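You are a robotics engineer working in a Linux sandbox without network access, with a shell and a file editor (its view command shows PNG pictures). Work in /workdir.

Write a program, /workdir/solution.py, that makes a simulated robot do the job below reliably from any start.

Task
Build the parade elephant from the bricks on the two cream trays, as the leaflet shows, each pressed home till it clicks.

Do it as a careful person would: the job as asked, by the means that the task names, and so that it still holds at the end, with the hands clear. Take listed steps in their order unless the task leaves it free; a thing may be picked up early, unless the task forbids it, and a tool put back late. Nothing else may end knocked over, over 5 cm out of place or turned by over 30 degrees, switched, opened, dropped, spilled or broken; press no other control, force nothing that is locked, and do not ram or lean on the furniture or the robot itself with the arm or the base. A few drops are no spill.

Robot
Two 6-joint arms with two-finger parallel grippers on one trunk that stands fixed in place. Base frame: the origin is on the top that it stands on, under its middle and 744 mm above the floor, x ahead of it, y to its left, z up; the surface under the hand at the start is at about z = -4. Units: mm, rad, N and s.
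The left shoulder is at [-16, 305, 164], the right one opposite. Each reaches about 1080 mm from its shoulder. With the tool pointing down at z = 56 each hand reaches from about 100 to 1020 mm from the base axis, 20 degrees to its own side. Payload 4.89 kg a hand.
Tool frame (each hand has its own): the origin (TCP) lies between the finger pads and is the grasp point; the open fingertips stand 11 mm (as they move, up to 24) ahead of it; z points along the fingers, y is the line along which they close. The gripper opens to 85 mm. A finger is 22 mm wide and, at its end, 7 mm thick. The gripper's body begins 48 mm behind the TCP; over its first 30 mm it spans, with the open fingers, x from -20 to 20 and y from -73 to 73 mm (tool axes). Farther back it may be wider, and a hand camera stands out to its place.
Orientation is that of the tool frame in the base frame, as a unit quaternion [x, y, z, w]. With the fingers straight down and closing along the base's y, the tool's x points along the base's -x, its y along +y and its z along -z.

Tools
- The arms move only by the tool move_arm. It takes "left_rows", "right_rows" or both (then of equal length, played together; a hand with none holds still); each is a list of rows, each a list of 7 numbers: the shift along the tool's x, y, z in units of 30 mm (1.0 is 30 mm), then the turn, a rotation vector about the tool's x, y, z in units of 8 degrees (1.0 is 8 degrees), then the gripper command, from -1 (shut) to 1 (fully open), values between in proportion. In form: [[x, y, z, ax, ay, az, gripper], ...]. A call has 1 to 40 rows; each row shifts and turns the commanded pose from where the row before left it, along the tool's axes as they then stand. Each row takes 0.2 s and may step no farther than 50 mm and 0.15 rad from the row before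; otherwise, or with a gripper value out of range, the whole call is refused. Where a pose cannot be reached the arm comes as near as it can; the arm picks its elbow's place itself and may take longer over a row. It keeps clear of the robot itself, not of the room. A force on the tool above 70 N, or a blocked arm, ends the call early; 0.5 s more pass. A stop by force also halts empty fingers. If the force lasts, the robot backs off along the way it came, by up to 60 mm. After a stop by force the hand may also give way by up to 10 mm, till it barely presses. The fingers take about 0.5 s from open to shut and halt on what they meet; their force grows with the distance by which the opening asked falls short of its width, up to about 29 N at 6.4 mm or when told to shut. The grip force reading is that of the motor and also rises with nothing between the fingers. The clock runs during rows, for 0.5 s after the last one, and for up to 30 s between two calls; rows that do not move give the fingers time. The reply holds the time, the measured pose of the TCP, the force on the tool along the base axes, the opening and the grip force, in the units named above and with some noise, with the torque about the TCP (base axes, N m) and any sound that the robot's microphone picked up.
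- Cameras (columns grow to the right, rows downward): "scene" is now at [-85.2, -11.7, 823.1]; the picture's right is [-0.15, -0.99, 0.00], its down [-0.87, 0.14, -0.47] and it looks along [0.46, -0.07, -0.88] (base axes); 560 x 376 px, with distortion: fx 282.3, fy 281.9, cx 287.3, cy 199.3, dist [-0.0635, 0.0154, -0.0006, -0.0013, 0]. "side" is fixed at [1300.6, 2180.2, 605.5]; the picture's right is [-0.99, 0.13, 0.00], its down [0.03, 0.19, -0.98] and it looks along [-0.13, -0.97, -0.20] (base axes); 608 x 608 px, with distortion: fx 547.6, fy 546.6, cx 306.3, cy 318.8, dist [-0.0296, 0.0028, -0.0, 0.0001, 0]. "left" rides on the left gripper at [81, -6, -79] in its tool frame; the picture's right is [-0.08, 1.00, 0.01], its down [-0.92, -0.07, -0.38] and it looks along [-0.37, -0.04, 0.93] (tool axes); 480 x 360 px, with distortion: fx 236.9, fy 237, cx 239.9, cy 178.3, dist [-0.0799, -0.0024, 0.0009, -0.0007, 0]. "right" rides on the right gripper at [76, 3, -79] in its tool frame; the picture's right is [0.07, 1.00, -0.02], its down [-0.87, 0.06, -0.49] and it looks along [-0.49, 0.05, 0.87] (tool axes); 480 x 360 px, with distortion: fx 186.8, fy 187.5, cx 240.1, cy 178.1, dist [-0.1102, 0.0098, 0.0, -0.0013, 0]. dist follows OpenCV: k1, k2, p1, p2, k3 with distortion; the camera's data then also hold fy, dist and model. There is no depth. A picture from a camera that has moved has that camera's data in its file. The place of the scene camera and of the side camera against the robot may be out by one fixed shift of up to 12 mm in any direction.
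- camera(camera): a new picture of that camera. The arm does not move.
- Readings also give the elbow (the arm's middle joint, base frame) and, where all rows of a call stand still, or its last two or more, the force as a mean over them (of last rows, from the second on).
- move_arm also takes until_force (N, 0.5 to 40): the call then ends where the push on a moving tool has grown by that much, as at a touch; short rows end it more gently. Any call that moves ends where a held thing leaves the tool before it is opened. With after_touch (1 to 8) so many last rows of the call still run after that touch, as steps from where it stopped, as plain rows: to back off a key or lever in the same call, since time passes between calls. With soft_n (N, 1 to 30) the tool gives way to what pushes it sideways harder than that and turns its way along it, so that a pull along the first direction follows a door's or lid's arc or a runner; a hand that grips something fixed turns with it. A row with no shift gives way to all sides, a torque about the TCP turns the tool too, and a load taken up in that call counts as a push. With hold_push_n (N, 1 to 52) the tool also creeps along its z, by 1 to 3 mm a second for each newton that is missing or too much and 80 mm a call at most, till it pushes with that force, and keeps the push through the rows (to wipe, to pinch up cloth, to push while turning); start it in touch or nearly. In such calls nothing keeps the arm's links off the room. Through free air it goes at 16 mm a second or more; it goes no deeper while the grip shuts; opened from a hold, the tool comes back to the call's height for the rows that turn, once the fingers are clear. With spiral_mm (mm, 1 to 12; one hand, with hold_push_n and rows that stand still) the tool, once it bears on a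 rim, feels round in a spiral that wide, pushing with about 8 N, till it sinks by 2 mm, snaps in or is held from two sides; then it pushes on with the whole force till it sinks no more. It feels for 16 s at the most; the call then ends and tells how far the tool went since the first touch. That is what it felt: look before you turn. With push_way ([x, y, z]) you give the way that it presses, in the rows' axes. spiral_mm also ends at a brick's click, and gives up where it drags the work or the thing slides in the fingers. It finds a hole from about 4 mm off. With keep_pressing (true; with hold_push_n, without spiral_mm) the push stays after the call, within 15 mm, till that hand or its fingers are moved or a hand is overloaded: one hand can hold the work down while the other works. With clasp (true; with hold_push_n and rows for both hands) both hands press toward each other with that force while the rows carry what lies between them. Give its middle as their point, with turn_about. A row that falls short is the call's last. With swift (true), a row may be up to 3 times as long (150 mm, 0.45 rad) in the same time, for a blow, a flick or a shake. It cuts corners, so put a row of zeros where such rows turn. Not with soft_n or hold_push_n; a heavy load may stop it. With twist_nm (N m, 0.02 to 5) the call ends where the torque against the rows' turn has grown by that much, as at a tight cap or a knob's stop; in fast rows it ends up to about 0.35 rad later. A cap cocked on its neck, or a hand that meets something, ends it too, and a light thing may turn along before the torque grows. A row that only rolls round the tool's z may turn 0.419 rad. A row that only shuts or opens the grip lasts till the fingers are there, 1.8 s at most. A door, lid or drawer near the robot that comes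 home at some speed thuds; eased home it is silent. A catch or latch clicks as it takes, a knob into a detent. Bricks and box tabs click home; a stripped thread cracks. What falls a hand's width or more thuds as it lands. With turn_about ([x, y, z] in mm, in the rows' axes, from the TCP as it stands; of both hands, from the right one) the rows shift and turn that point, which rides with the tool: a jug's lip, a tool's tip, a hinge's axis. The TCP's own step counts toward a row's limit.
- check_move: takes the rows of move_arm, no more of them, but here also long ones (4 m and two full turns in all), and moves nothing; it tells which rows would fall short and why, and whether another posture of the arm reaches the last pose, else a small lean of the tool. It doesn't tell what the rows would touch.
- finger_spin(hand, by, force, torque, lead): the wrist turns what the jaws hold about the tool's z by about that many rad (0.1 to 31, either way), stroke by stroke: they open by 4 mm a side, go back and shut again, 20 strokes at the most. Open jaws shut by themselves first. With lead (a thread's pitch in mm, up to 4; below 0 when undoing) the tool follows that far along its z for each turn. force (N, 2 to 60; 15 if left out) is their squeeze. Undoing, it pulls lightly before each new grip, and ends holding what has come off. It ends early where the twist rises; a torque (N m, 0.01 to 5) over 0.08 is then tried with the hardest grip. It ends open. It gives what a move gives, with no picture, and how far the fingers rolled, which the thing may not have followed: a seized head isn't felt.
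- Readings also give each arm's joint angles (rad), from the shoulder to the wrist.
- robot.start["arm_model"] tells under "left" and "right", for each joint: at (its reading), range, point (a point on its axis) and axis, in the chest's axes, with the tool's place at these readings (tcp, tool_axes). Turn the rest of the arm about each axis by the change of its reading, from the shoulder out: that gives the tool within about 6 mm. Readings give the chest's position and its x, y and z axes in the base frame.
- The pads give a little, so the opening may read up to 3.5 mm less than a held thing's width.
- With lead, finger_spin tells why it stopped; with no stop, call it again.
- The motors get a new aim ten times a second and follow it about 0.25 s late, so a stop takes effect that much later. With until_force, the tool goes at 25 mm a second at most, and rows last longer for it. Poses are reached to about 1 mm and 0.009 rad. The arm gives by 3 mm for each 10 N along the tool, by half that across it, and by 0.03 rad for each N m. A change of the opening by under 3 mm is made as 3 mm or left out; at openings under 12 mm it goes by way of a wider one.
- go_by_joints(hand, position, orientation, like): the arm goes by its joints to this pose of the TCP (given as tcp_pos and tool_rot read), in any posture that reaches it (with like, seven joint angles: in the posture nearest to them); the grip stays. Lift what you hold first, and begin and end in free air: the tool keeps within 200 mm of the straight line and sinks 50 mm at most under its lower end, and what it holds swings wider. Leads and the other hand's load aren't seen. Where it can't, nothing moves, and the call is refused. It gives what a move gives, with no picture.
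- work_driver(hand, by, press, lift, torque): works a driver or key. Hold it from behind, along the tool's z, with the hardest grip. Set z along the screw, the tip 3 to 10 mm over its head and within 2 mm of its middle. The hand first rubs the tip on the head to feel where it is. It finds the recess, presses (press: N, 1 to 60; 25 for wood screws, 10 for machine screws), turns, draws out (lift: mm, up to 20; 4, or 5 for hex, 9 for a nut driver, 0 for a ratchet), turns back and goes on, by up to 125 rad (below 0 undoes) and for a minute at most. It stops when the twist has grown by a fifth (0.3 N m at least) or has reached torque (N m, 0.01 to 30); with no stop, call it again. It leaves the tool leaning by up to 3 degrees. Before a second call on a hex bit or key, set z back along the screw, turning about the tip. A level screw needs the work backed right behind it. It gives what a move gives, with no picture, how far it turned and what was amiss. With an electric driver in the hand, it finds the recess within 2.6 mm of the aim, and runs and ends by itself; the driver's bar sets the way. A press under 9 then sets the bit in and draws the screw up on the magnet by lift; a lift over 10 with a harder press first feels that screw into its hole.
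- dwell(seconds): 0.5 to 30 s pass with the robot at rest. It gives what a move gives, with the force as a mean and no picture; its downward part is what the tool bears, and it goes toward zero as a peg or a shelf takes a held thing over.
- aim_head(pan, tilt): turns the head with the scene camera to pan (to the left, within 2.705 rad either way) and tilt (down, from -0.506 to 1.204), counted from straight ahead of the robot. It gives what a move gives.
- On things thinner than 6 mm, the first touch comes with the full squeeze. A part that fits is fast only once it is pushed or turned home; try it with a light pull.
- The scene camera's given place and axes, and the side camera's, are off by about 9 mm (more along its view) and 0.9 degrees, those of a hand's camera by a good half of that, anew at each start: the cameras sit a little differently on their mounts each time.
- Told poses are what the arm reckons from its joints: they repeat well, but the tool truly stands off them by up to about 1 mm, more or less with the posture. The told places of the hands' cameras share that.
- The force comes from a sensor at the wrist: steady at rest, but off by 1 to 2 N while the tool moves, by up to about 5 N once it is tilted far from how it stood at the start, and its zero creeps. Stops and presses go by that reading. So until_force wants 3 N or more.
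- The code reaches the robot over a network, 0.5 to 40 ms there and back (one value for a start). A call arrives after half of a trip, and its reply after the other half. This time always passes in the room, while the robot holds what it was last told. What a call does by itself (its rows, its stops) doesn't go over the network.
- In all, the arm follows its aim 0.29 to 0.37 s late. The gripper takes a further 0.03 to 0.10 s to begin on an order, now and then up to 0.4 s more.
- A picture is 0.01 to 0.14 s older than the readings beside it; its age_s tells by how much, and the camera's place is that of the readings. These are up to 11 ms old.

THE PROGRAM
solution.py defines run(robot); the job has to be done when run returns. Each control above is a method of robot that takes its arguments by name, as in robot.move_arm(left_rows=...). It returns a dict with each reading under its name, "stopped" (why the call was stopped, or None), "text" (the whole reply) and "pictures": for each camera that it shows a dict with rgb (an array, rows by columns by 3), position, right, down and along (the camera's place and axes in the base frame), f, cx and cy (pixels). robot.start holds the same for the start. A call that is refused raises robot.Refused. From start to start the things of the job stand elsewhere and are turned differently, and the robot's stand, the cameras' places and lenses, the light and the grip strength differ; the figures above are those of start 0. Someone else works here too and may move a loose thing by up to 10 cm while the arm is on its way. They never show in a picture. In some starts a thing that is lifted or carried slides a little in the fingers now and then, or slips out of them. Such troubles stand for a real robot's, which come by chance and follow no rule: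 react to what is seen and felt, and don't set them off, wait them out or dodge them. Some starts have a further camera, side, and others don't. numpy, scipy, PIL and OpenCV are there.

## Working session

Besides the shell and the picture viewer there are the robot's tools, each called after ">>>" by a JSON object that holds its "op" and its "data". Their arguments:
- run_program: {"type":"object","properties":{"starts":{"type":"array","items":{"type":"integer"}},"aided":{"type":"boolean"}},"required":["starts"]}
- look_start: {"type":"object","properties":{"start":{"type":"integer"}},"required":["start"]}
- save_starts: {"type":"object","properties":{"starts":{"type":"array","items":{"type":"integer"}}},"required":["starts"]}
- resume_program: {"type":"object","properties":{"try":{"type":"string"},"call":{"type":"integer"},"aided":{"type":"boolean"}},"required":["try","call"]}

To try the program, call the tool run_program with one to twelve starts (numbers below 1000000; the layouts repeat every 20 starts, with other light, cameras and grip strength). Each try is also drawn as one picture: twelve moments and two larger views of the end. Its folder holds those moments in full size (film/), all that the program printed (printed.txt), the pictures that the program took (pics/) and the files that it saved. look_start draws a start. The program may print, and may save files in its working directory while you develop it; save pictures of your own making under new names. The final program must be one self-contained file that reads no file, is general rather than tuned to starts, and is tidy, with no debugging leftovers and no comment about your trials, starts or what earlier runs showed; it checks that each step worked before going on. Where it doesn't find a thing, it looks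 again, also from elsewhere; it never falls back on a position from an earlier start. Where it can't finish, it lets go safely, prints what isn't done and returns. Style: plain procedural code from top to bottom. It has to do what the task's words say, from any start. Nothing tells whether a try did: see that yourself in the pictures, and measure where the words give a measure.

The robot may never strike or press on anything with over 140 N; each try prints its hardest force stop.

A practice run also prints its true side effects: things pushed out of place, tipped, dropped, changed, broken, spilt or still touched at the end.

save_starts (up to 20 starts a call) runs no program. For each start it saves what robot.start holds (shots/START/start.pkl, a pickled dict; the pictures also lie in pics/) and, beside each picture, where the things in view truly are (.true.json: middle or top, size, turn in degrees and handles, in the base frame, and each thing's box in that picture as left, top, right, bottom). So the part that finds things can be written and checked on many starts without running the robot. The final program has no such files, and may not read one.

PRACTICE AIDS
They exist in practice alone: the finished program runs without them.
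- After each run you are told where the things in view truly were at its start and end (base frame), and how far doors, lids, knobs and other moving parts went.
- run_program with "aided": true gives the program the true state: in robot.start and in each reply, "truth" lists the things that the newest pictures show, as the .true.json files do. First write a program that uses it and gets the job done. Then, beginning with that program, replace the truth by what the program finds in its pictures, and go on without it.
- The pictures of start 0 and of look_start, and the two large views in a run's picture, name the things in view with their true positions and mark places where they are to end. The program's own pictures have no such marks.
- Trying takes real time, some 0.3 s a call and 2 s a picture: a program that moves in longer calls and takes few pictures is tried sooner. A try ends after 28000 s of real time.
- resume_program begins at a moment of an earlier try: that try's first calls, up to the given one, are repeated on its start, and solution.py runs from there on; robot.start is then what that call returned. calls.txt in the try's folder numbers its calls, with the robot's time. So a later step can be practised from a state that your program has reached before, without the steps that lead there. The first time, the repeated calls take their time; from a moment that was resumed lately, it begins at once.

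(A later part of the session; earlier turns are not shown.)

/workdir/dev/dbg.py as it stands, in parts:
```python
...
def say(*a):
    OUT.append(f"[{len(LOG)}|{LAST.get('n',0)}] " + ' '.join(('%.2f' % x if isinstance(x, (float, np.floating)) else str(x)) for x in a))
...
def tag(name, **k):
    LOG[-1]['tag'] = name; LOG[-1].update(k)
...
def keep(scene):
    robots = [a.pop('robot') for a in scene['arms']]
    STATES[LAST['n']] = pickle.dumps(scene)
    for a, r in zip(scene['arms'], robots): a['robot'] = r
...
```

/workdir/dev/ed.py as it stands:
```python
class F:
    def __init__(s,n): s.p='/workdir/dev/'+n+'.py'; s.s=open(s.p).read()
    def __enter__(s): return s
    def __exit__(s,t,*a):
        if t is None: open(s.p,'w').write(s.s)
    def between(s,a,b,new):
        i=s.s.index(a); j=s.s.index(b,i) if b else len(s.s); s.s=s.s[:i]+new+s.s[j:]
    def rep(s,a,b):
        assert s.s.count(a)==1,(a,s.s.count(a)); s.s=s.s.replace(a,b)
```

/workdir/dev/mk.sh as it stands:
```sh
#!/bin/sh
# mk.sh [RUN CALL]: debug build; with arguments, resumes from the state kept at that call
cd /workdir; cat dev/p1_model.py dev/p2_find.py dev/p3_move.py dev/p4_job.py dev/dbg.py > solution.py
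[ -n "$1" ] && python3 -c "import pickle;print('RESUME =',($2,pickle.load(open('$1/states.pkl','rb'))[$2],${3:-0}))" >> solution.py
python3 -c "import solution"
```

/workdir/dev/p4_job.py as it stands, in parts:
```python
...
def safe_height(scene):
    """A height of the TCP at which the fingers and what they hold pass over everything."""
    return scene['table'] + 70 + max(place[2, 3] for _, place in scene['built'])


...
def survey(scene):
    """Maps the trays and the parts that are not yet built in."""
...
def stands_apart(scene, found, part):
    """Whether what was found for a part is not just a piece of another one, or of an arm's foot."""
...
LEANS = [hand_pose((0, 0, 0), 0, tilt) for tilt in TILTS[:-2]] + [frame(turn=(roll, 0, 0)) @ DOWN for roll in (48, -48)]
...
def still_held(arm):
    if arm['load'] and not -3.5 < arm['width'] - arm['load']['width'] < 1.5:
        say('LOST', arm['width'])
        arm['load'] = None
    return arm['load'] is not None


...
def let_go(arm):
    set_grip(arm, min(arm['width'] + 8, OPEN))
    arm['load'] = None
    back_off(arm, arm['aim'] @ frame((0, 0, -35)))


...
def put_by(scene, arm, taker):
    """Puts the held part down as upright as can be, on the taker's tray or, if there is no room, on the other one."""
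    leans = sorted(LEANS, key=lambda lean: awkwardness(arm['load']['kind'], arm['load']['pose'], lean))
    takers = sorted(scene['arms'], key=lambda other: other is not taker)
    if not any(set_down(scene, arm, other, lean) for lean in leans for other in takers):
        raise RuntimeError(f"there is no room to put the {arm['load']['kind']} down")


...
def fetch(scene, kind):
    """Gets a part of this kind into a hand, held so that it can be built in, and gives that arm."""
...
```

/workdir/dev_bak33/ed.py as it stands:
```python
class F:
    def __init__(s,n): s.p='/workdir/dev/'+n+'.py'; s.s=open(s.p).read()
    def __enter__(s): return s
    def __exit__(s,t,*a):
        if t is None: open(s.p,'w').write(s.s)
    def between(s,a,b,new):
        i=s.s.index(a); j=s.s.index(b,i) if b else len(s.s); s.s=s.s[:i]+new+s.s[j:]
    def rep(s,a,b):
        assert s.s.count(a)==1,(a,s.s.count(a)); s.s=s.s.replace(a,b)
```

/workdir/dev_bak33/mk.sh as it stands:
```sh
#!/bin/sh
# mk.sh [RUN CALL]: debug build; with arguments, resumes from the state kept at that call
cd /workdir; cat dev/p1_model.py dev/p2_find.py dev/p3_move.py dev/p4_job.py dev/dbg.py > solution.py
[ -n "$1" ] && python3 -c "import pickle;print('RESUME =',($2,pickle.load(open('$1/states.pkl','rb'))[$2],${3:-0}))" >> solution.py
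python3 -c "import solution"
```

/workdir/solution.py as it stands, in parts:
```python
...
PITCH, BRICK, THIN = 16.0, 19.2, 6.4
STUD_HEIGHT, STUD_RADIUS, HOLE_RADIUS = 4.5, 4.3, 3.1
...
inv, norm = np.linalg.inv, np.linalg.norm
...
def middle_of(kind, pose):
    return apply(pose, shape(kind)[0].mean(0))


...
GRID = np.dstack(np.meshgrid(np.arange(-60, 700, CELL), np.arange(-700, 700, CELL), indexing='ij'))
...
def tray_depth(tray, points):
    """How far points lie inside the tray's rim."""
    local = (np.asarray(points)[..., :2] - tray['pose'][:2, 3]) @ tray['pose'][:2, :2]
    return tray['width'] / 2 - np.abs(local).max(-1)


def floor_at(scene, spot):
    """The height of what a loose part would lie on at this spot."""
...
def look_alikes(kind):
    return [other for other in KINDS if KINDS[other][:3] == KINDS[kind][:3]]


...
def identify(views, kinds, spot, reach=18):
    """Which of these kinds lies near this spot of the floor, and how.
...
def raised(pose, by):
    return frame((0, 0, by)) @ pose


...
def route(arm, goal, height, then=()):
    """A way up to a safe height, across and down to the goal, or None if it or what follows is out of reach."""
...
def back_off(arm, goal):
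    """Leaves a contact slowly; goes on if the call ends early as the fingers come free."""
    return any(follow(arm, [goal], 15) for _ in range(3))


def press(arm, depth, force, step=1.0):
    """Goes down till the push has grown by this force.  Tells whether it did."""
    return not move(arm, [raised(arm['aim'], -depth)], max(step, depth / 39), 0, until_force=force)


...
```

```bash
cd /workdir/dev && cat > /tmp/e.py <<'E'
from ed import F
with F('p4_job') as f:
    f.rep('''def inspect(scene, arm, part):''','''def recognise(scene, views, part, least):
    """Brings a part up to date from close views; two views also find it on top of another part."""
    middle = middle_of(part['kind'], part['pose'])[:2]
    for lift in (0, BRICK + STUD_HEIGHT, THIN + STUD_HEIGHT) if len(views) > 1 else (0,):
        found = identify(views, look_alikes(part['kind']), (*middle, floor_at(scene, middle) + lift))
        say('inspect', len(views), lift, found['kind'], middle_of(found['kind'], found['pose']), found['pose'][:3, 2], found['likeness'])
        if found['likeness'] > least and stands_apart(scene, found, part):
            part.update(found)
            return
    part['likeness'] = 0.0


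def inspect(scene, arm, part):''')
    f.between('''                found = identify(views if other is part''','''        tag('inspect', part''','''                recognise(scene, views if other is part else views[-1:], other, least)
''')
    f.rep('''def set_down(scene, arm, taker, lean):
    """Puts the held part down on a free spot of the taker's tray.  Tells whether the hand is empty."""''',
'''def set_down(scene, arm, taker, lean, retries=2):
    """Puts the held part down on a free spot of the taker's tray.  Tells whether the hand is empty.

    Where the part meets something before the floor, the spot is noted as taken and another one is chosen.
    """''')
    f.rep('''route(arm, raised(tool, 20), safe_height(scene) + 10''','''route(arm, raised(tool, 30), safe_height(scene) + 10''')
    f.rep('''press(arm, 26, 3.5, 1.5)''','''press(arm, 36, 3.5, 1.5)''')
    f.rep('''            scene['loose'].append(part)
            let_go(arm)
''','''            scene['loose'].append(part)
            if retries and arm['tool'][2, 3] > tool[2, 3] + 8:
                part.update(likeness=0.0, tries=0)
                back_off(arm, raised(arm['aim'], 20))
                return not still_held(arm) or set_down(scene, arm, taker, lean, retries - 1)
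            let_go(arm)
''')
    f.rep('''                put_by(scene, arm, arm)
    raise RuntimeError(f'no {kind} could''','''                put_by(scene, arm, arm)
            elif not inspect(scene, arm, part):
                survey(scene)
    raise RuntimeError(f'no {kind} could''')
print('ok')
E
PYTHONPATH=. python3 /tmp/e.py && grep -n "before" p4_job.py | grep globals && cat > hook_stack.py <<'E'

def before(scene):
    global obstacles
    rng = np.random.default_rng(int(abs(scene['plate'][0, 3]) * 100))
    real, used = obstacles, []
    for kind, retries in [('grey 2x2', 2), ('yellow 2x2', 0), ('grey 2x2', 0)]:
        say('=====', 0, 'stack', kind, retries); keep(scene)
        arm = fetch(scene, kind)
        tray = scene['trays'][arm['name']]
        ok = [p for p in scene['loose'] if tray_depth(tray, p['pose'][:2, 3]) > 35 and norm(p['pose'][:2, 3] - arm['base']) > 280
              and 'slope' not in p['kind']]
        if not ok:
            say('no victim'); put_by(scene, arm, arm); continue
        victim = min(ok, key=lambda p: rng.uniform() - (p['kind'] == kind and not retries))
        spot = victim['pose'][:2, 3] + rng.uniform(-4, 4, 2)
        say('VICTIM', victim['kind'], spot)
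        def fake(scene, ignored=None):
            global obstacles
            obstacles = real
            cells = GRID[::4, ::4].reshape(-1, 2); cells = cells[(norm(cells - spot, axis=1) > 70) & (tray_depth(tray, cells) > -80)]
            return np.c_[cells, np.full(len(cells), -30.0)]
        obstacles = fake
        say('SET', set_down(scene, arm, arm, LEANS[0], retries))
        if not retries:
            scene['loose'].pop(); survey(scene)
            if kind != 'grey 2x2':
                arm = fetch(scene, kind); say('GOT', kind); put_by(scene, arm, arm); survey(scene)
E
sh mk.sh && cat hook_stack.py >> ../solution.py && cd .. && python3 -c "import solution; print('ready')"
```

```text
ok
756:        if 'before' in globals(): before(scene)
ready
```

>>> {"op": "run_program", "data": {"starts": [119,22,28,31], "aided": true}}

```text
start 119: the simulator could not run this start; take another

start 22: the simulator could not run this start; take another

start 28: the simulator could not run this start; take another

start 31: the simulator could not run this start; take another
```

```bash
cd /workdir && df -h /workdir /tmp | cat; free -m; du -sh runs shots; ls -d runs/03[45]*; python3 -m py_compile solution.py && wc solution.py
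```

```text
Filesystem      Size  Used Avail Use% Mounted on
/dev/vda        252G   11G   72G  13% /
/dev/vda        252G   11G   72G  13% /
               total        used        free      shared  buff/cache   available
Mem:            3984         376        3474          13         389        3608
Swap:              0           0           0
8.5G	runs
81M	shots
runs/034_start112
runs/034_start113
runs/034_start114
runs/034_start115
runs/034_start116
runs/034_start117
runs/034_start118
runs/034_start119
 1580  9880 77679 solution.py
```

>>> {"op": "run_program", "data": {"starts": [25], "aided": true}}

```text
start 25: the program ran to its end; ended at 1300 s after 784 calls; force stops 0; side effects: none; picture: runs/036_start25/film.png
truly, at the start (base frame, mm): green base plate middle [332.0, -113.0, -1.0], turned 105.0 degrees; grey two-by-two brick middle [243.0, 280.0, 9.0], turned 19.0 degrees; grey two-by-two brick middle [451.0, -444.0, 9.0], turned -116.0 degrees; grey two-by-two brick middle [250.0, -257.0, 9.0], turned -1.0 degrees; grey two-by-two brick middle [365.0, 175.0, 9.0], turned -108.0 degrees; grey two-by-two brick middle [444.0, -277.0, 9.0], turned -22.0 degrees; grey two-by-two brick middle [446.0, 244.0, 9.0], turned 127.0 degrees; grey two-by-six brick middle [378.0, -278.0, 9.0], turned -89.0 degrees; grey two-by-two brick middle [101.0, 111.0, 5.0], turned -137.0 degrees; red two-by-four brick middle [436.0, 181.0, 9.0], turned 141.0 degrees; grey two-by-two sloped brick middle [334.0, -449.0, 9.0], turned -136.0 degrees; grey two-by-four brick middle [293.0, -288.0, 9.0], turned -129.0 degrees; pink two-by-two sloped brick middle [227.0, 219.0, 9.0], turned -96.0 degrees; pink two-by-two sloped brick middle [299.0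, 83.0, 9.0], turned 94.0 degrees; grey two-by-two sloped brick middle [347.0, 118.0, 9.0], turned 71.0 degrees; yellow two-by-two brick middle [248.0, -381.0, 9.0], turned 5.0 degrees
truly, at the end (base frame, mm): green base plate middle [333.0, -112.0, -1.0], turned 101.0 degrees; grey two-by-two brick middle [321.0, -49.0, 31.0], turned 11.0 degrees; grey two-by-two brick middle [330.0, -96.0, 11.0], turned 11.0 degrees; grey two-by-two brick middle [330.0, -96.0, 31.0], turned 11.0 degrees; grey two-by-two brick middle [321.0, -49.0, 11.0], turned -169.0 degrees; grey two-by-two brick middle [342.0, -159.0, 11.0], turned 101.0 degrees; grey two-by-two brick middle [342.0, -159.0, 31.0], turned 11.0 degrees; grey two-by-six brick middle [336.0, -127.0, 50.0], turned 101.0 degrees; grey two-by-two brick middle [321.0, -49.0, 50.0], turned -169.0 degrees; red two-by-four brick middle [336.0, -127.0, 69.0], turned -169.0 degrees; grey two-by-two sloped brick middle [321.0, -49.0, 88.0], turned 101.0 degrees; grey two-by-four brick middle [324.0, -65.0, 69.0], turned -79.0 degrees; pink two-by-two sloped brick middle [311.0, -83.0, 88.0], turned -169.0 degrees; pink two-by-two sloped brick middle [343.0, -77.0, 88.0], turned 11.0 degrees; grey two-by-two sloped brick middle [342.0, -159.0, 69.0], turned -79.0 degrees; yellow two-by-two brick middle [336.0, -127.0, 88.0], turned 101.0 degrees
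The elephant is built.
```

```bash
cd /workdir; grep -E "=====|VICTIM|victim|SET|GOT|set down|  at |inspect 2|NOT TAKEN|HEARD [^c]|STOPPED|grasp" runs/036_start25/out.txt | cut -c1-150 | head -70
```

```text
[24|84] ===== 0 stack grey 2x2 2
[26|92] inspect 2 0 grey slope [ 447.16 -425.61   13.49] [ 0.89 -0.45 -0.  ] 0.27
[26|92] inspect 2 23.70 grey slope [ 472.12 -427.58   37.19] [ 0.99  0.16 -0.  ] 0.36
[26|92] inspect 2 10.90 grey slope [ 470.47 -423.67   23.81] [0.93 0.35 0.09] 0.29
[37|128] grasp (0, -4, 6.5, 5, 0, np.float64(4.0)) True
[38|134] VICTIM grey 2x2 [362.23 171.52]
[38|136] set down [352.27 164.    26.3    0.   180.     0.  ] -15.00 0.00 0.00
[38|137]    at [ -0.43  -0.5  -23.5   -0.11   0.23  -0.11]
[38|140] set down [304.27 228.    26.3    0.   180.     0.  ] -15.00 0.00 0.00
[38|141]    at [ 0.37  0.   -0.1  -0.11 -0.   -0.11]
[38|143] SET True
[38|143] ===== 0 stack yellow 2x2 0
[39|149] grasp (0, 0, 6.5, 5, 15, np.float64(12.1)) False
[40|157] set down [ 391.31 -426.8    29.6    28.68 -162.68    3.78] -14.33 0.00 15.00
[40|158]    at [-0.1  -0.13  0.18  0.12  0.07  0.16]
[41|164] grasp (0, 0, 6.5, 5, 0, np.float64(22.0)) True
[42|170] VICTIM orange plate [ 336.04 -352.84]
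[42|172] set down [ 339.95 -348.     27.1     0.    180.      0.  ] -15.00 0.00 0.00
[42|173]    at [ -0.35   0.2  -13.5    0.     0.11  -0.11]
[42|175] SET True
[64|249] inspect 2 0 yellow 2x2 [ 339.51 -347.61   17.45] [0.01 0.01 1.  ] 0.79
[64|250] grasp (0, 0, 6.5, 5, 0, np.float64(6.8)) True
[65|256] GOT yellow 2x2
[65|258] set down [ 387.27 -428.27   27.43   31.26 -177.27   -0.  ] -14.33 0.00 0.00
[65|259]    at [ 0.24 -0.16  0.13 -0.04  0.23 -0.17]
[75|293] ===== 0 stack grey 2x2 0
[76|299] grasp (270, 0, 6.5, 5, 0, np.float64(10.2)) True
[77|305] VICTIM grey 2x2 [ 433.91 -389.84]
[77|307] set down [ 435.39 -396.     27.3     0.    180.      0.  ] -15.00 0.00 0.00
[77|308]    at [  0.09  -0.1  -23.6    0.23   0.     0.23]
[77|310] SET True
[87|342] ===== 2 grey 2x2 -3 0 0
[89|350] inspect 2 0 grey slope [ 442.3  -396.07   24.26] [-1.    0.    0.01] 0.53
[89|350] inspect 2 23.70 grey 2x2 [ 435.49 -396.05   30.89] [0. 0. 1.] 0.82
[89|351] grasp (0, 0, 6.5, 5, 0, np.float64(7.7)) True
[92|370] ===== 2 grey 2x2 1 0 0
[93|374] grasp (270, 0, 6.5, 5, 0, np.float64(6.7)) True
[98|398] ===== 2 grey 2x2 4 0 0
[99|404] grasp (270, 0, 6.5, 5, 0, np.float64(15.0)) True
[102|422] ===== 3 grey 2x2 -3 0 1
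[103|426] grasp (0, 0, 6.5, 5, 0, np.float64(26.5)) True
[106|444] ===== 3 grey 2x2 1 0 1
[109|455] inspect 2 0 grey 2x2 [ 250.17 -256.02    7.19] [-0. -0.  1.] 0.68
[109|456] grasp (0, 0, 6.5, 5, 0, np.float64(3.4)) True
[112|474] ===== 3 grey 2x2 4 0 1
[113|480] grasp (270, 0, 6.5, 5, 15, np.float64(4.9)) False
[114|488] set down [ 326.87  212.     28.79   -0.   -165.     -0.  ] -15.00 0.00 15.00
[114|489]    at [-0.56  0.3  -0.36  0.1   0.06  0.13]
[115|495] grasp (0, 0, 6.5, 5, 0, np.float64(50.0)) True
[118|513] ===== 4 grey 2x2 4 0 2
[119|517] grasp (270, 0, 6.5, 5, 0, np.float64(14.0)) True
[122|535] ===== 4 grey 2x6 -1 0 2
[123|541] grasp (180, 0, 6.5, 5, 0, np.float64(18.6)) True
[126|559] ===== 5 red 2x4 -1 0 3
[127|565] grasp (180, 0, 6.5, 5, 0, np.float64(6.2)) True
[130|583] ===== 6 grey 2x4 3 0 3
[131|589] grasp (0, 0, 6.5, 5, 0, np.float64(14.3)) True
[134|608] ===== 6 grey slope -3 0 3
[135|614] grasp (0, 0, 6.5, 5, 0, np.float64(17.0)) True
[139|637] ===== 7 pink slope 2 -1 4
[140|641] grasp (180, 0, 6.5, 5, 0, np.float64(14.6)) True
[143|659] ===== 7 pink slope 2 1 4
[144|663] grasp (180, 0, 10.5, 5, 0, np.float64(2.7)) True
[147|683] ===== 8 yellow 2x2 -1 0 4
[148|689] grasp (0, 0, 6.5, 5, 0, np.float64(22.0)) True
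[151|707] ===== 8 grey slope 4 0 4
[153|713] inspect 2 0 grey slope [ 334.76 -448.76    6.55] [-0.  0.  1.] 0.82
[153|714] grasp (180, 0, 6.5, 5, 0, np.float64(14.8)) True
[156|732] ===== 9 orange plate -1 0 5
[157|736] grasp (180, 0, 1.2, 5, 0, np.float64(50.0)) True
```

>>> {"op": "run_program", "data": {"starts": [119,39,27,30,33,36], "aided": true}}

```text
start 119: the program ran to its end; ended at 1683 s after 999 calls; force stops 0; side effects: none; picture: runs/037_start119/film.png
truly, at the start (base frame, mm): green base plate middle [285.0, -109.0, 4.0], turned 78.0 degrees; grey two-by-two brick middle [267.0, -466.0, 15.0], turned -147.0 degrees; grey two-by-two brick middle [481.0, 129.0, 15.0], turned -112.0 degrees; grey two-by-two brick middle [374.0, 43.0, 15.0], turned -26.0 degrees; grey two-by-two brick middle [401.0, -337.0, 15.0], turned -98.0 degrees; grey two-by-two brick middle [264.0, 243.0, 15.0], turned -104.0 degrees; grey two-by-six brick middle [341.0, -316.0, 15.0], turned 96.0 degrees; grey two-by-two brick middle [100.0, 104.0, 11.0], turned 50.0 degrees; red two-by-four brick middle [263.0, -311.0, 15.0], turned -120.0 degrees; grey two-by-two sloped brick middle [345.0, 99.0, 15.0], turned 42.0 degrees; grey two-by-four brick middle [459.0, 222.0, 15.0], turned 62.0 degrees; pink two-by-two sloped brick middle [330.0, 195.0, 15.0], turned 24.0 degrees; pink two-by-two sloped brick middle [342.0, -439.0, 15.0], turned 91.0 degrees; grey two-by-two sloped brick middle [192.0, -418.0, 15.0], turned -150.0 degrees; yellow two-by-two brick middle [460.0, 65.0, 15.0], turned -66.0 degrees; orange two-by-four building plate middle [405.0, -262.0, 8.0], turned 175.0 degrees
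truly, at the end (base frame, mm): green base plate middle [286.0, -108.0, 4.0], turned 77.0 degrees; grey two-by-two brick middle [289.0, -92.0, 17.0], turned -102.0 degrees; grey two-by-two brick middle [300.0, -45.0, 36.0], turned 77.0 degrees; grey two-by-two brick middle [275.0, -154.0, 36.0], turned -103.0 degrees; grey two-by-two brick middle [300.0, -45.0, 55.0], turned -103.0 degrees; grey two-by-two brick middle [275.0, -154.0, 17.0], turned -13.0 degrees; grey two-by-two brick middle [300.0, -45.0, 17.0], turned 167.0 degrees; grey two-by-six brick middle [282.0, -123.0, 55.0], turned -103.0 degrees; grey two-by-two brick middle [289.0, -92.0, 36.0], turned -13.0 degrees; red two-by-four brick middle [282.0, -123.0, 75.0], turned -13.0 degrees; grey two-by-two sloped brick middle [275.0, -154.0, 75.0], turned -103.0 degrees; grey two-by-four brick middle [296.0, -61.0, 75.0], turned -102.0 degrees; pink two-by-two sloped brick middle [277.0, -73.0, 94.0], turned 167.0 degrees; pink two-by-two sloped brick middle [308.0, -80.0, 94.0], turned -13.0 degrees; grey two-by-two sloped brick middle [300.0, -45.0, 94.0], turned 78.0 degrees; yellow two-by-two brick middle [282.0, -123.0, 94.0], turned 167.0 degrees
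The elephant is built.

start 39: the program ran to its end; ended at 1383 s after 832 calls; force stops 0; side effects: none; picture: runs/037_start39/film.png
truly, at the start (base frame, mm): green base plate middle [285.0, -109.0, 4.0], turned 78.0 degrees; grey two-by-two brick middle [266.0, -467.0, 15.0], turned -147.0 degrees; grey two-by-two brick middle [481.0, 129.0, 15.0], turned -112.0 degrees; grey two-by-two brick middle [187.0, -470.0, 15.0], turned 104.0 degrees; grey two-by-two brick middle [374.0, 43.0, 15.0], turned -26.0 degrees; grey two-by-two brick middle [401.0, -337.0, 15.0], turned -98.0 degrees; grey two-by-two brick middle [264.0, 242.0, 15.0], turned -104.0 degrees; grey two-by-six brick middle [341.0, -316.0, 15.0], turned 96.0 degrees; grey two-by-two brick middle [100.0, 104.0, 11.0], turned 50.0 degrees; red two-by-four brick middle [263.0, -311.0, 15.0], turned -120.0 degrees; grey two-by-two sloped brick middle [345.0, 99.0, 15.0], turned 42.0 degrees; grey two-by-four brick middle [459.0, 222.0, 15.0], turned 62.0 degrees; pink two-by-two sloped brick middle [330.0, 195.0, 15.0], turned 24.0 degrees; pink two-by-two sloped brick middle [341.0, -439.0, 15.0], turned 91.0 degrees; grey two-by-two sloped brick middle [192.0, -418.0, 15.0], turned -150.0 degrees; yellow two-by-two brick middle [460.0, 65.0, 15.0], turned -66.0 degrees
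truly, at the end (base frame, mm): green base plate middle [284.0, -107.0, 4.0], turned 77.0 degrees; grey two-by-two brick middle [273.0, -154.0, 36.0], turned -103.0 degrees; grey two-by-two brick middle [288.0, -91.0, 17.0], turned 167.0 degrees; grey two-by-two brick middle [298.0, -45.0, 36.0], turned -103.0 degrees; grey two-by-two brick middle [298.0, -45.0, 17.0], turned -103.0 degrees; grey two-by-two brick middle [273.0, -154.0, 17.0], turned -13.0 degrees; grey two-by-two brick middle [288.0, -91.0, 36.0], turned 167.0 degrees; grey two-by-six brick middle [281.0, -123.0, 55.0], turned -103.0 degrees; grey two-by-two brick middle [298.0, -45.0, 55.0], turned -13.0 degrees; red two-by-four brick middle [281.0, -123.0, 75.0], turned -13.0 degrees; grey two-by-two sloped brick middle [274.0, -154.0, 75.0], turned -103.0 degrees; grey two-by-four brick middle [295.0, -60.0, 75.0], turned -103.0 degrees; pink two-by-two sloped brick middle [276.0, -72.0, 94.0], turned 167.0 degrees; pink two-by-two sloped brick middle [307.0, -79.0, 94.0], turned -13.0 degrees; grey two-by-two sloped brick middle [299.0, -45.0, 94.0], turned 77.0 degrees; yellow two-by-two brick middle [281.0, -122.0, 94.0], turned 77.0 degrees
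The elephant is built.

start 27: the program ran to its end; ended at 1695 s after 957 calls; force stops 1, the hardest at 70 N; side effects: none; picture: runs/037_start27/film.png
truly, at the start (base frame, mm): green base plate middle [230.0, -61.0, 5.0], turned 5.0 degrees; grey two-by-two brick middle [289.0, -395.0, 16.0], turned -4.0 degrees; grey two-by-two brick middle [212.0, -291.0, 16.0], turned 30.0 degrees; grey two-by-two brick middle [449.0, 179.0, 16.0], turned 168.0 degrees; grey two-by-two brick middle [239.0, -420.0, 16.0], turned 103.0 degrees; grey two-by-two brick middle [352.0, -390.0, 16.0], turned 88.0 degrees; grey two-by-two brick middle [314.0, 255.0, 16.0], turned -52.0 degrees; grey two-by-six brick middle [366.0, -269.0, 16.0], turned -137.0 degrees; grey two-by-two brick middle [109.0, 173.0, 12.0], turned 47.0 degrees; red two-by-four brick middle [280.0, -221.0, 16.0], turned 95.0 degrees; grey two-by-two sloped brick middle [247.0, 248.0, 16.0], turned -20.0 degrees; grey two-by-four brick middle [361.0, 307.0, 16.0], turned -122.0 degrees; pink two-by-two sloped brick middle [427.0, 272.0, 16.0], turned 144.0 degrees; pink two-by-two sloped brick middle [427.0, 352.0, 16.0], turned 35.0 degrees; grey two-by-two sloped brick middle [238.0, 140.0, 16.0], turned -90.0 degrees; yellow two-by-two brick middle [222.0, -349.0, 16.0], turned -91.0 degrees
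truly, at the end (base frame, mm): green base plate middle [286.0, 244.0, 19.0], turned -90.0 degrees; grey two-by-two brick middle [293.0, 228.0, 35.0], turned -90.0 degrees; grey two-by-two brick middle [301.0, 228.0, 52.0], turned -90.0 degrees; grey two-by-two brick middle [219.0, 234.0, 20.0], turned 31.0 degrees; grey two-by-two brick middle [293.0, 180.0, 35.0], turned 0.0 degrees; grey two-by-two brick middle [289.0, 292.0, 32.0], turned 0.0 degrees; grey two-by-two brick middle [292.0, 291.0, 51.0], turned -180.0 degrees; grey two-by-six brick middle [374.0, -235.0, 16.0], turned -180.0 degrees; grey two-by-two brick middle [302.0, 180.0, 52.0], turned 0.0 degrees; red two-by-four brick middle [281.0, -221.0, 16.0], turned 95.0 degrees; grey two-by-two sloped brick middle [225.0, 270.0, 16.0], turned -63.0 degrees; grey two-by-four brick middle [310.0, 197.0, 69.0], turned 90.0 degrees; pink two-by-two sloped brick middle [427.0, 272.0, 16.0], turned 144.0 degrees; pink two-by-two sloped brick middle [427.0, 353.0, 16.0], turned 35.0 degrees; grey two-by-two sloped brick middle [238.0, 140.0, 16.0], turned -90.0 degrees; yellow two-by-two brick middle [405.0, -333.0, 16.0], turned 179.0 degrees
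Stopped: the base plate is not to be seen.  Not done: grey 2x6 (step 4), red 2x4 (step 5), grey 2x4 (step 6), grey slope (step 6), pink slope (step 7), pink slope (step 7), yellow 2x2 (step 8), grey slope (step 8), orange plate (step 9), red plate (step 9).

start 30: the program ran to its end; ended at 2034 s after 1031 calls; force stops 0; side effects: none; picture: runs/037_start30/film.png
truly, at the start (base frame, mm): green base plate middle [391.0, -33.0, -3.0], turned -164.0 degrees; grey two-by-two brick middle [298.0, 279.0, 7.0], turned -130.0 degrees; grey two-by-two brick middle [434.0, -168.0, 7.0], turned 11.0 degrees; grey two-by-two brick middle [283.0, -207.0, 7.0], turned 27.0 degrees; grey two-by-two brick middle [390.0, 238.0, 7.0], turned -161.0 degrees; grey two-by-two brick middle [488.0, -173.0, 7.0], turned -85.0 degrees; grey two-by-two brick middle [359.0, -337.0, 7.0], turned -76.0 degrees; grey two-by-six brick middle [434.0, -342.0, 7.0], turned 36.0 degrees; grey two-by-two brick middle [153.0, 115.0, 3.0], turned -135.0 degrees; red two-by-four brick middle [430.0, 295.0, 7.0], turned 19.0 degrees; grey two-by-two sloped brick middle [434.0, 159.0, 7.0], turned 66.0 degrees; grey two-by-four brick middle [360.0, -186.0, 7.0], turned 111.0 degrees; pink two-by-two sloped brick middle [499.0, -246.0, 7.0], turned -173.0 degrees; pink two-by-two sloped brick middle [355.0, 195.0, 7.0], turned 139.0 degrees; grey two-by-two sloped brick middle [472.0, 243.0, 7.0], turned 128.0 degrees; yellow two-by-two brick middle [263.0, 330.0, 7.0], turned 60.0 degrees
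truly, at the end (base frame, mm): green base plate middle [317.0, -265.0, 11.0], turned 20.0 degrees; grey two-by-two brick middle [361.0, -249.0, 44.0], turned 110.0 degrees; grey two-by-two brick middle [307.0, -269.0, 63.0], turned -70.0 degrees; grey two-by-two brick middle [256.0, -287.0, 22.0], turned -70.0 degrees; grey two-by-two brick middle [362.0, -249.0, 25.0], turned 20.0 degrees; grey two-by-two brick middle [305.0, -269.0, 44.0], turned -160.0 degrees; grey two-by-two brick middle [303.0, -270.0, 25.0], turned 110.0 degrees; grey two-by-six brick middle [436.0, -341.0, 7.0], turned 36.0 degrees; grey two-by-two brick middle [153.0, 115.0, 3.0], turned -135.0 degrees; red two-by-four brick middle [449.0, 490.0, 7.0], turned 11.0 degrees; grey two-by-two sloped brick middle [434.0, 355.0, 7.0], turned 58.0 degrees; grey two-by-four brick middle [402.0, -153.0, 7.0], turned 98.0 degrees; pink two-by-two sloped brick middle [501.0, -245.0, 7.0], turned -173.0 degrees; pink two-by-two sloped brick middle [361.0, 402.0, 7.0], turned 131.0 degrees; grey two-by-two sloped brick middle [484.0, 432.0, 7.0], turned 119.0 degrees; yellow two-by-two brick middle [383.0, 545.0, 7.0], turned 172.0 degrees
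Stopped: the base plate is not to be seen.  Not done: grey 2x2 (step 3), grey 2x2 (step 3), grey 2x2 (step 4), grey 2x6 (step 4), red 2x4 (step 5), grey 2x4 (step 6), grey slope (step 6), pink slope (step 7), pink slope (step 7), yellow 2x2 (step 8), grey slope (step 8), orange plate (step 9), red plate (step 9).

start 33: the program ran to its end; ended at 1582 s after 874 calls; force stops 0; side effects: none; picture: runs/037_start33/film.png
truly, at the start (base frame, mm): green base plate middle [344.0, -1.0, -1.0], turned -69.0 degrees; grey two-by-two brick middle [265.0, 179.0, 9.0], turned 165.0 degrees; grey two-by-two brick middle [249.0, 319.0, 9.0], turned -135.0 degrees; grey two-by-two brick middle [184.0, -275.0, 9.0], turned 102.0 degrees; grey two-by-two brick middle [324.0, 133.0, 9.0], turned 93.0 degrees; grey two-by-two brick middle [236.0, -371.0, 9.0], turned -117.0 degrees; grey two-by-two brick middle [193.0, 335.0, 9.0], turned -16.0 degrees; grey two-by-six brick middle [317.0, -199.0, 9.0], turned 88.0 degrees; grey two-by-two brick middle [89.0, 197.0, 5.0], turned -50.0 degrees; red two-by-four brick middle [327.0, 328.0, 9.0], turned 14.0 degrees; grey two-by-two sloped brick middle [369.0, -207.0, 9.0], turned 170.0 degrees; grey two-by-four brick middle [267.0, -170.0, 9.0], turned 86.0 degrees; pink two-by-two sloped brick middle [265.0, -254.0, 9.0], turned 141.0 degrees; pink two-by-two sloped brick middle [379.0, 176.0, 9.0], turned -167.0 degrees; grey two-by-two sloped brick middle [277.0, -343.0, 9.0], turned -135.0 degrees; yellow two-by-two brick middle [392.0, 228.0, 9.0], turned 91.0 degrees
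truly, at the end (base frame, mm): green base plate middle [347.0, -1.0, -1.0], turned -68.0 degrees; grey two-by-two brick middle [341.0, 14.0, 31.0], turned 112.0 degrees; grey two-by-two brick middle [323.0, 58.0, 12.0], turned -158.0 degrees; grey two-by-two brick middle [323.0, 58.0, 31.0], turned 22.0 degrees; grey two-by-two brick middle [341.0, 14.0, 12.0], turned 112.0 degrees; grey two-by-two brick middle [365.0, -45.0, 12.0], turned 112.0 degrees; grey two-by-two brick middle [365.0, -45.0, 31.0], turned -68.0 degrees; grey two-by-six brick middle [353.0, -16.0, 50.0], turned 112.0 degrees; grey two-by-two brick middle [323.0, 58.0, 50.0], turned -158.0 degrees; red two-by-four brick middle [353.0, -16.0, 69.0], turned 22.0 degrees; grey two-by-two sloped brick middle [365.0, -45.0, 69.0], turned -67.0 degrees; grey two-by-four brick middle [329.0, 44.0, 69.0], turned 112.0 degrees; pink two-by-two sloped brick middle [350.0, 35.0, 89.0], turned 22.0 degrees; pink two-by-two sloped brick middle [320.0, 23.0, 89.0], turned -157.0 degrees; grey two-by-two sloped brick middle [323.0, 58.0, 89.0], turned 112.0 degrees; yellow two-by-two brick middle [353.0, -16.0, 89.0], turned 112.0 degrees
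The elephant is built.

start 36: the program ran to its end; ended at 1311 s after 818 calls; force stops 0; side effects: none; picture: runs/037_start36/film.png
truly, at the start (base frame, mm): green base plate middle [280.0, -58.0, -4.0], turned -55.0 degrees; grey two-by-two brick middle [280.0, 120.0, 6.0], turned -94.0 degrees; grey two-by-two brick middle [365.0, 110.0, 6.0], turned 81.0 degrees; grey two-by-two brick middle [388.0, -306.0, 6.0], turned -98.0 degrees; grey two-by-two brick middle [217.0, 285.0, 6.0], turned 177.0 degrees; grey two-by-two brick middle [300.0, -437.0, 6.0], turned -125.0 degrees; grey two-by-two brick middle [364.0, -427.0, 6.0], turned -18.0 degrees; grey two-by-six brick middle [422.0, -237.0, 6.0], turned -52.0 degrees; grey two-by-two brick middle [96.0, 105.0, 2.0], turned -134.0 degrees; red two-by-four brick middle [339.0, -230.0, 6.0], turned 97.0 degrees; grey two-by-two sloped brick middle [310.0, 241.0, 6.0], turned 132.0 degrees; grey two-by-four brick middle [378.0, 232.0, 6.0], turned -124.0 degrees; pink two-by-two sloped brick middle [335.0, 312.0, 6.0], turned 96.0 degrees; pink two-by-two sloped brick middle [278.0, -254.0, 6.0], turned 137.0 degrees; grey two-by-two sloped brick middle [414.0, -424.0, 6.0], turned 91.0 degrees; yellow two-by-two brick middle [257.0, 236.0, 6.0], turned 35.0 degrees
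truly, at the end (base frame, mm): green base plate middle [283.0, -57.0, -4.0], turned -55.0 degrees; grey two-by-two brick middle [310.0, -97.0, 28.0], turned -145.0 degrees; grey two-by-two brick middle [274.0, -44.0, 9.0], turned 35.0 degrees; grey two-by-two brick middle [247.0, -5.0, 47.0], turned 35.0 degrees; grey two-by-two brick middle [274.0, -44.0, 28.0], turned 125.0 degrees; grey two-by-two brick middle [247.0, -5.0, 9.0], turned -55.0 degrees; grey two-by-two brick middle [310.0, -97.0, 9.0], turned 125.0 degrees; grey two-by-six brick middle [292.0, -70.0, 47.0], turned 125.0 degrees; grey two-by-two brick middle [247.0, -5.0, 28.0], turned -145.0 degrees; red two-by-four brick middle [292.0, -70.0, 66.0], turned -145.0 degrees; grey two-by-two sloped brick middle [247.0, -5.0, 86.0], turned 125.0 degrees; grey two-by-four brick middle [256.0, -18.0, 66.0], turned 125.0 degrees; pink two-by-two sloped brick middle [278.0, -22.0, 86.0], turned 35.0 degrees; pink two-by-two sloped brick middle [252.0, -40.0, 86.0], turned -145.0 degrees; grey two-by-two sloped brick middle [310.0, -97.0, 66.0], turned -55.0 degrees; yellow two-by-two brick middle [292.0, -70.0, 86.0], turned -55.0 degrees
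The elephant is built.
```

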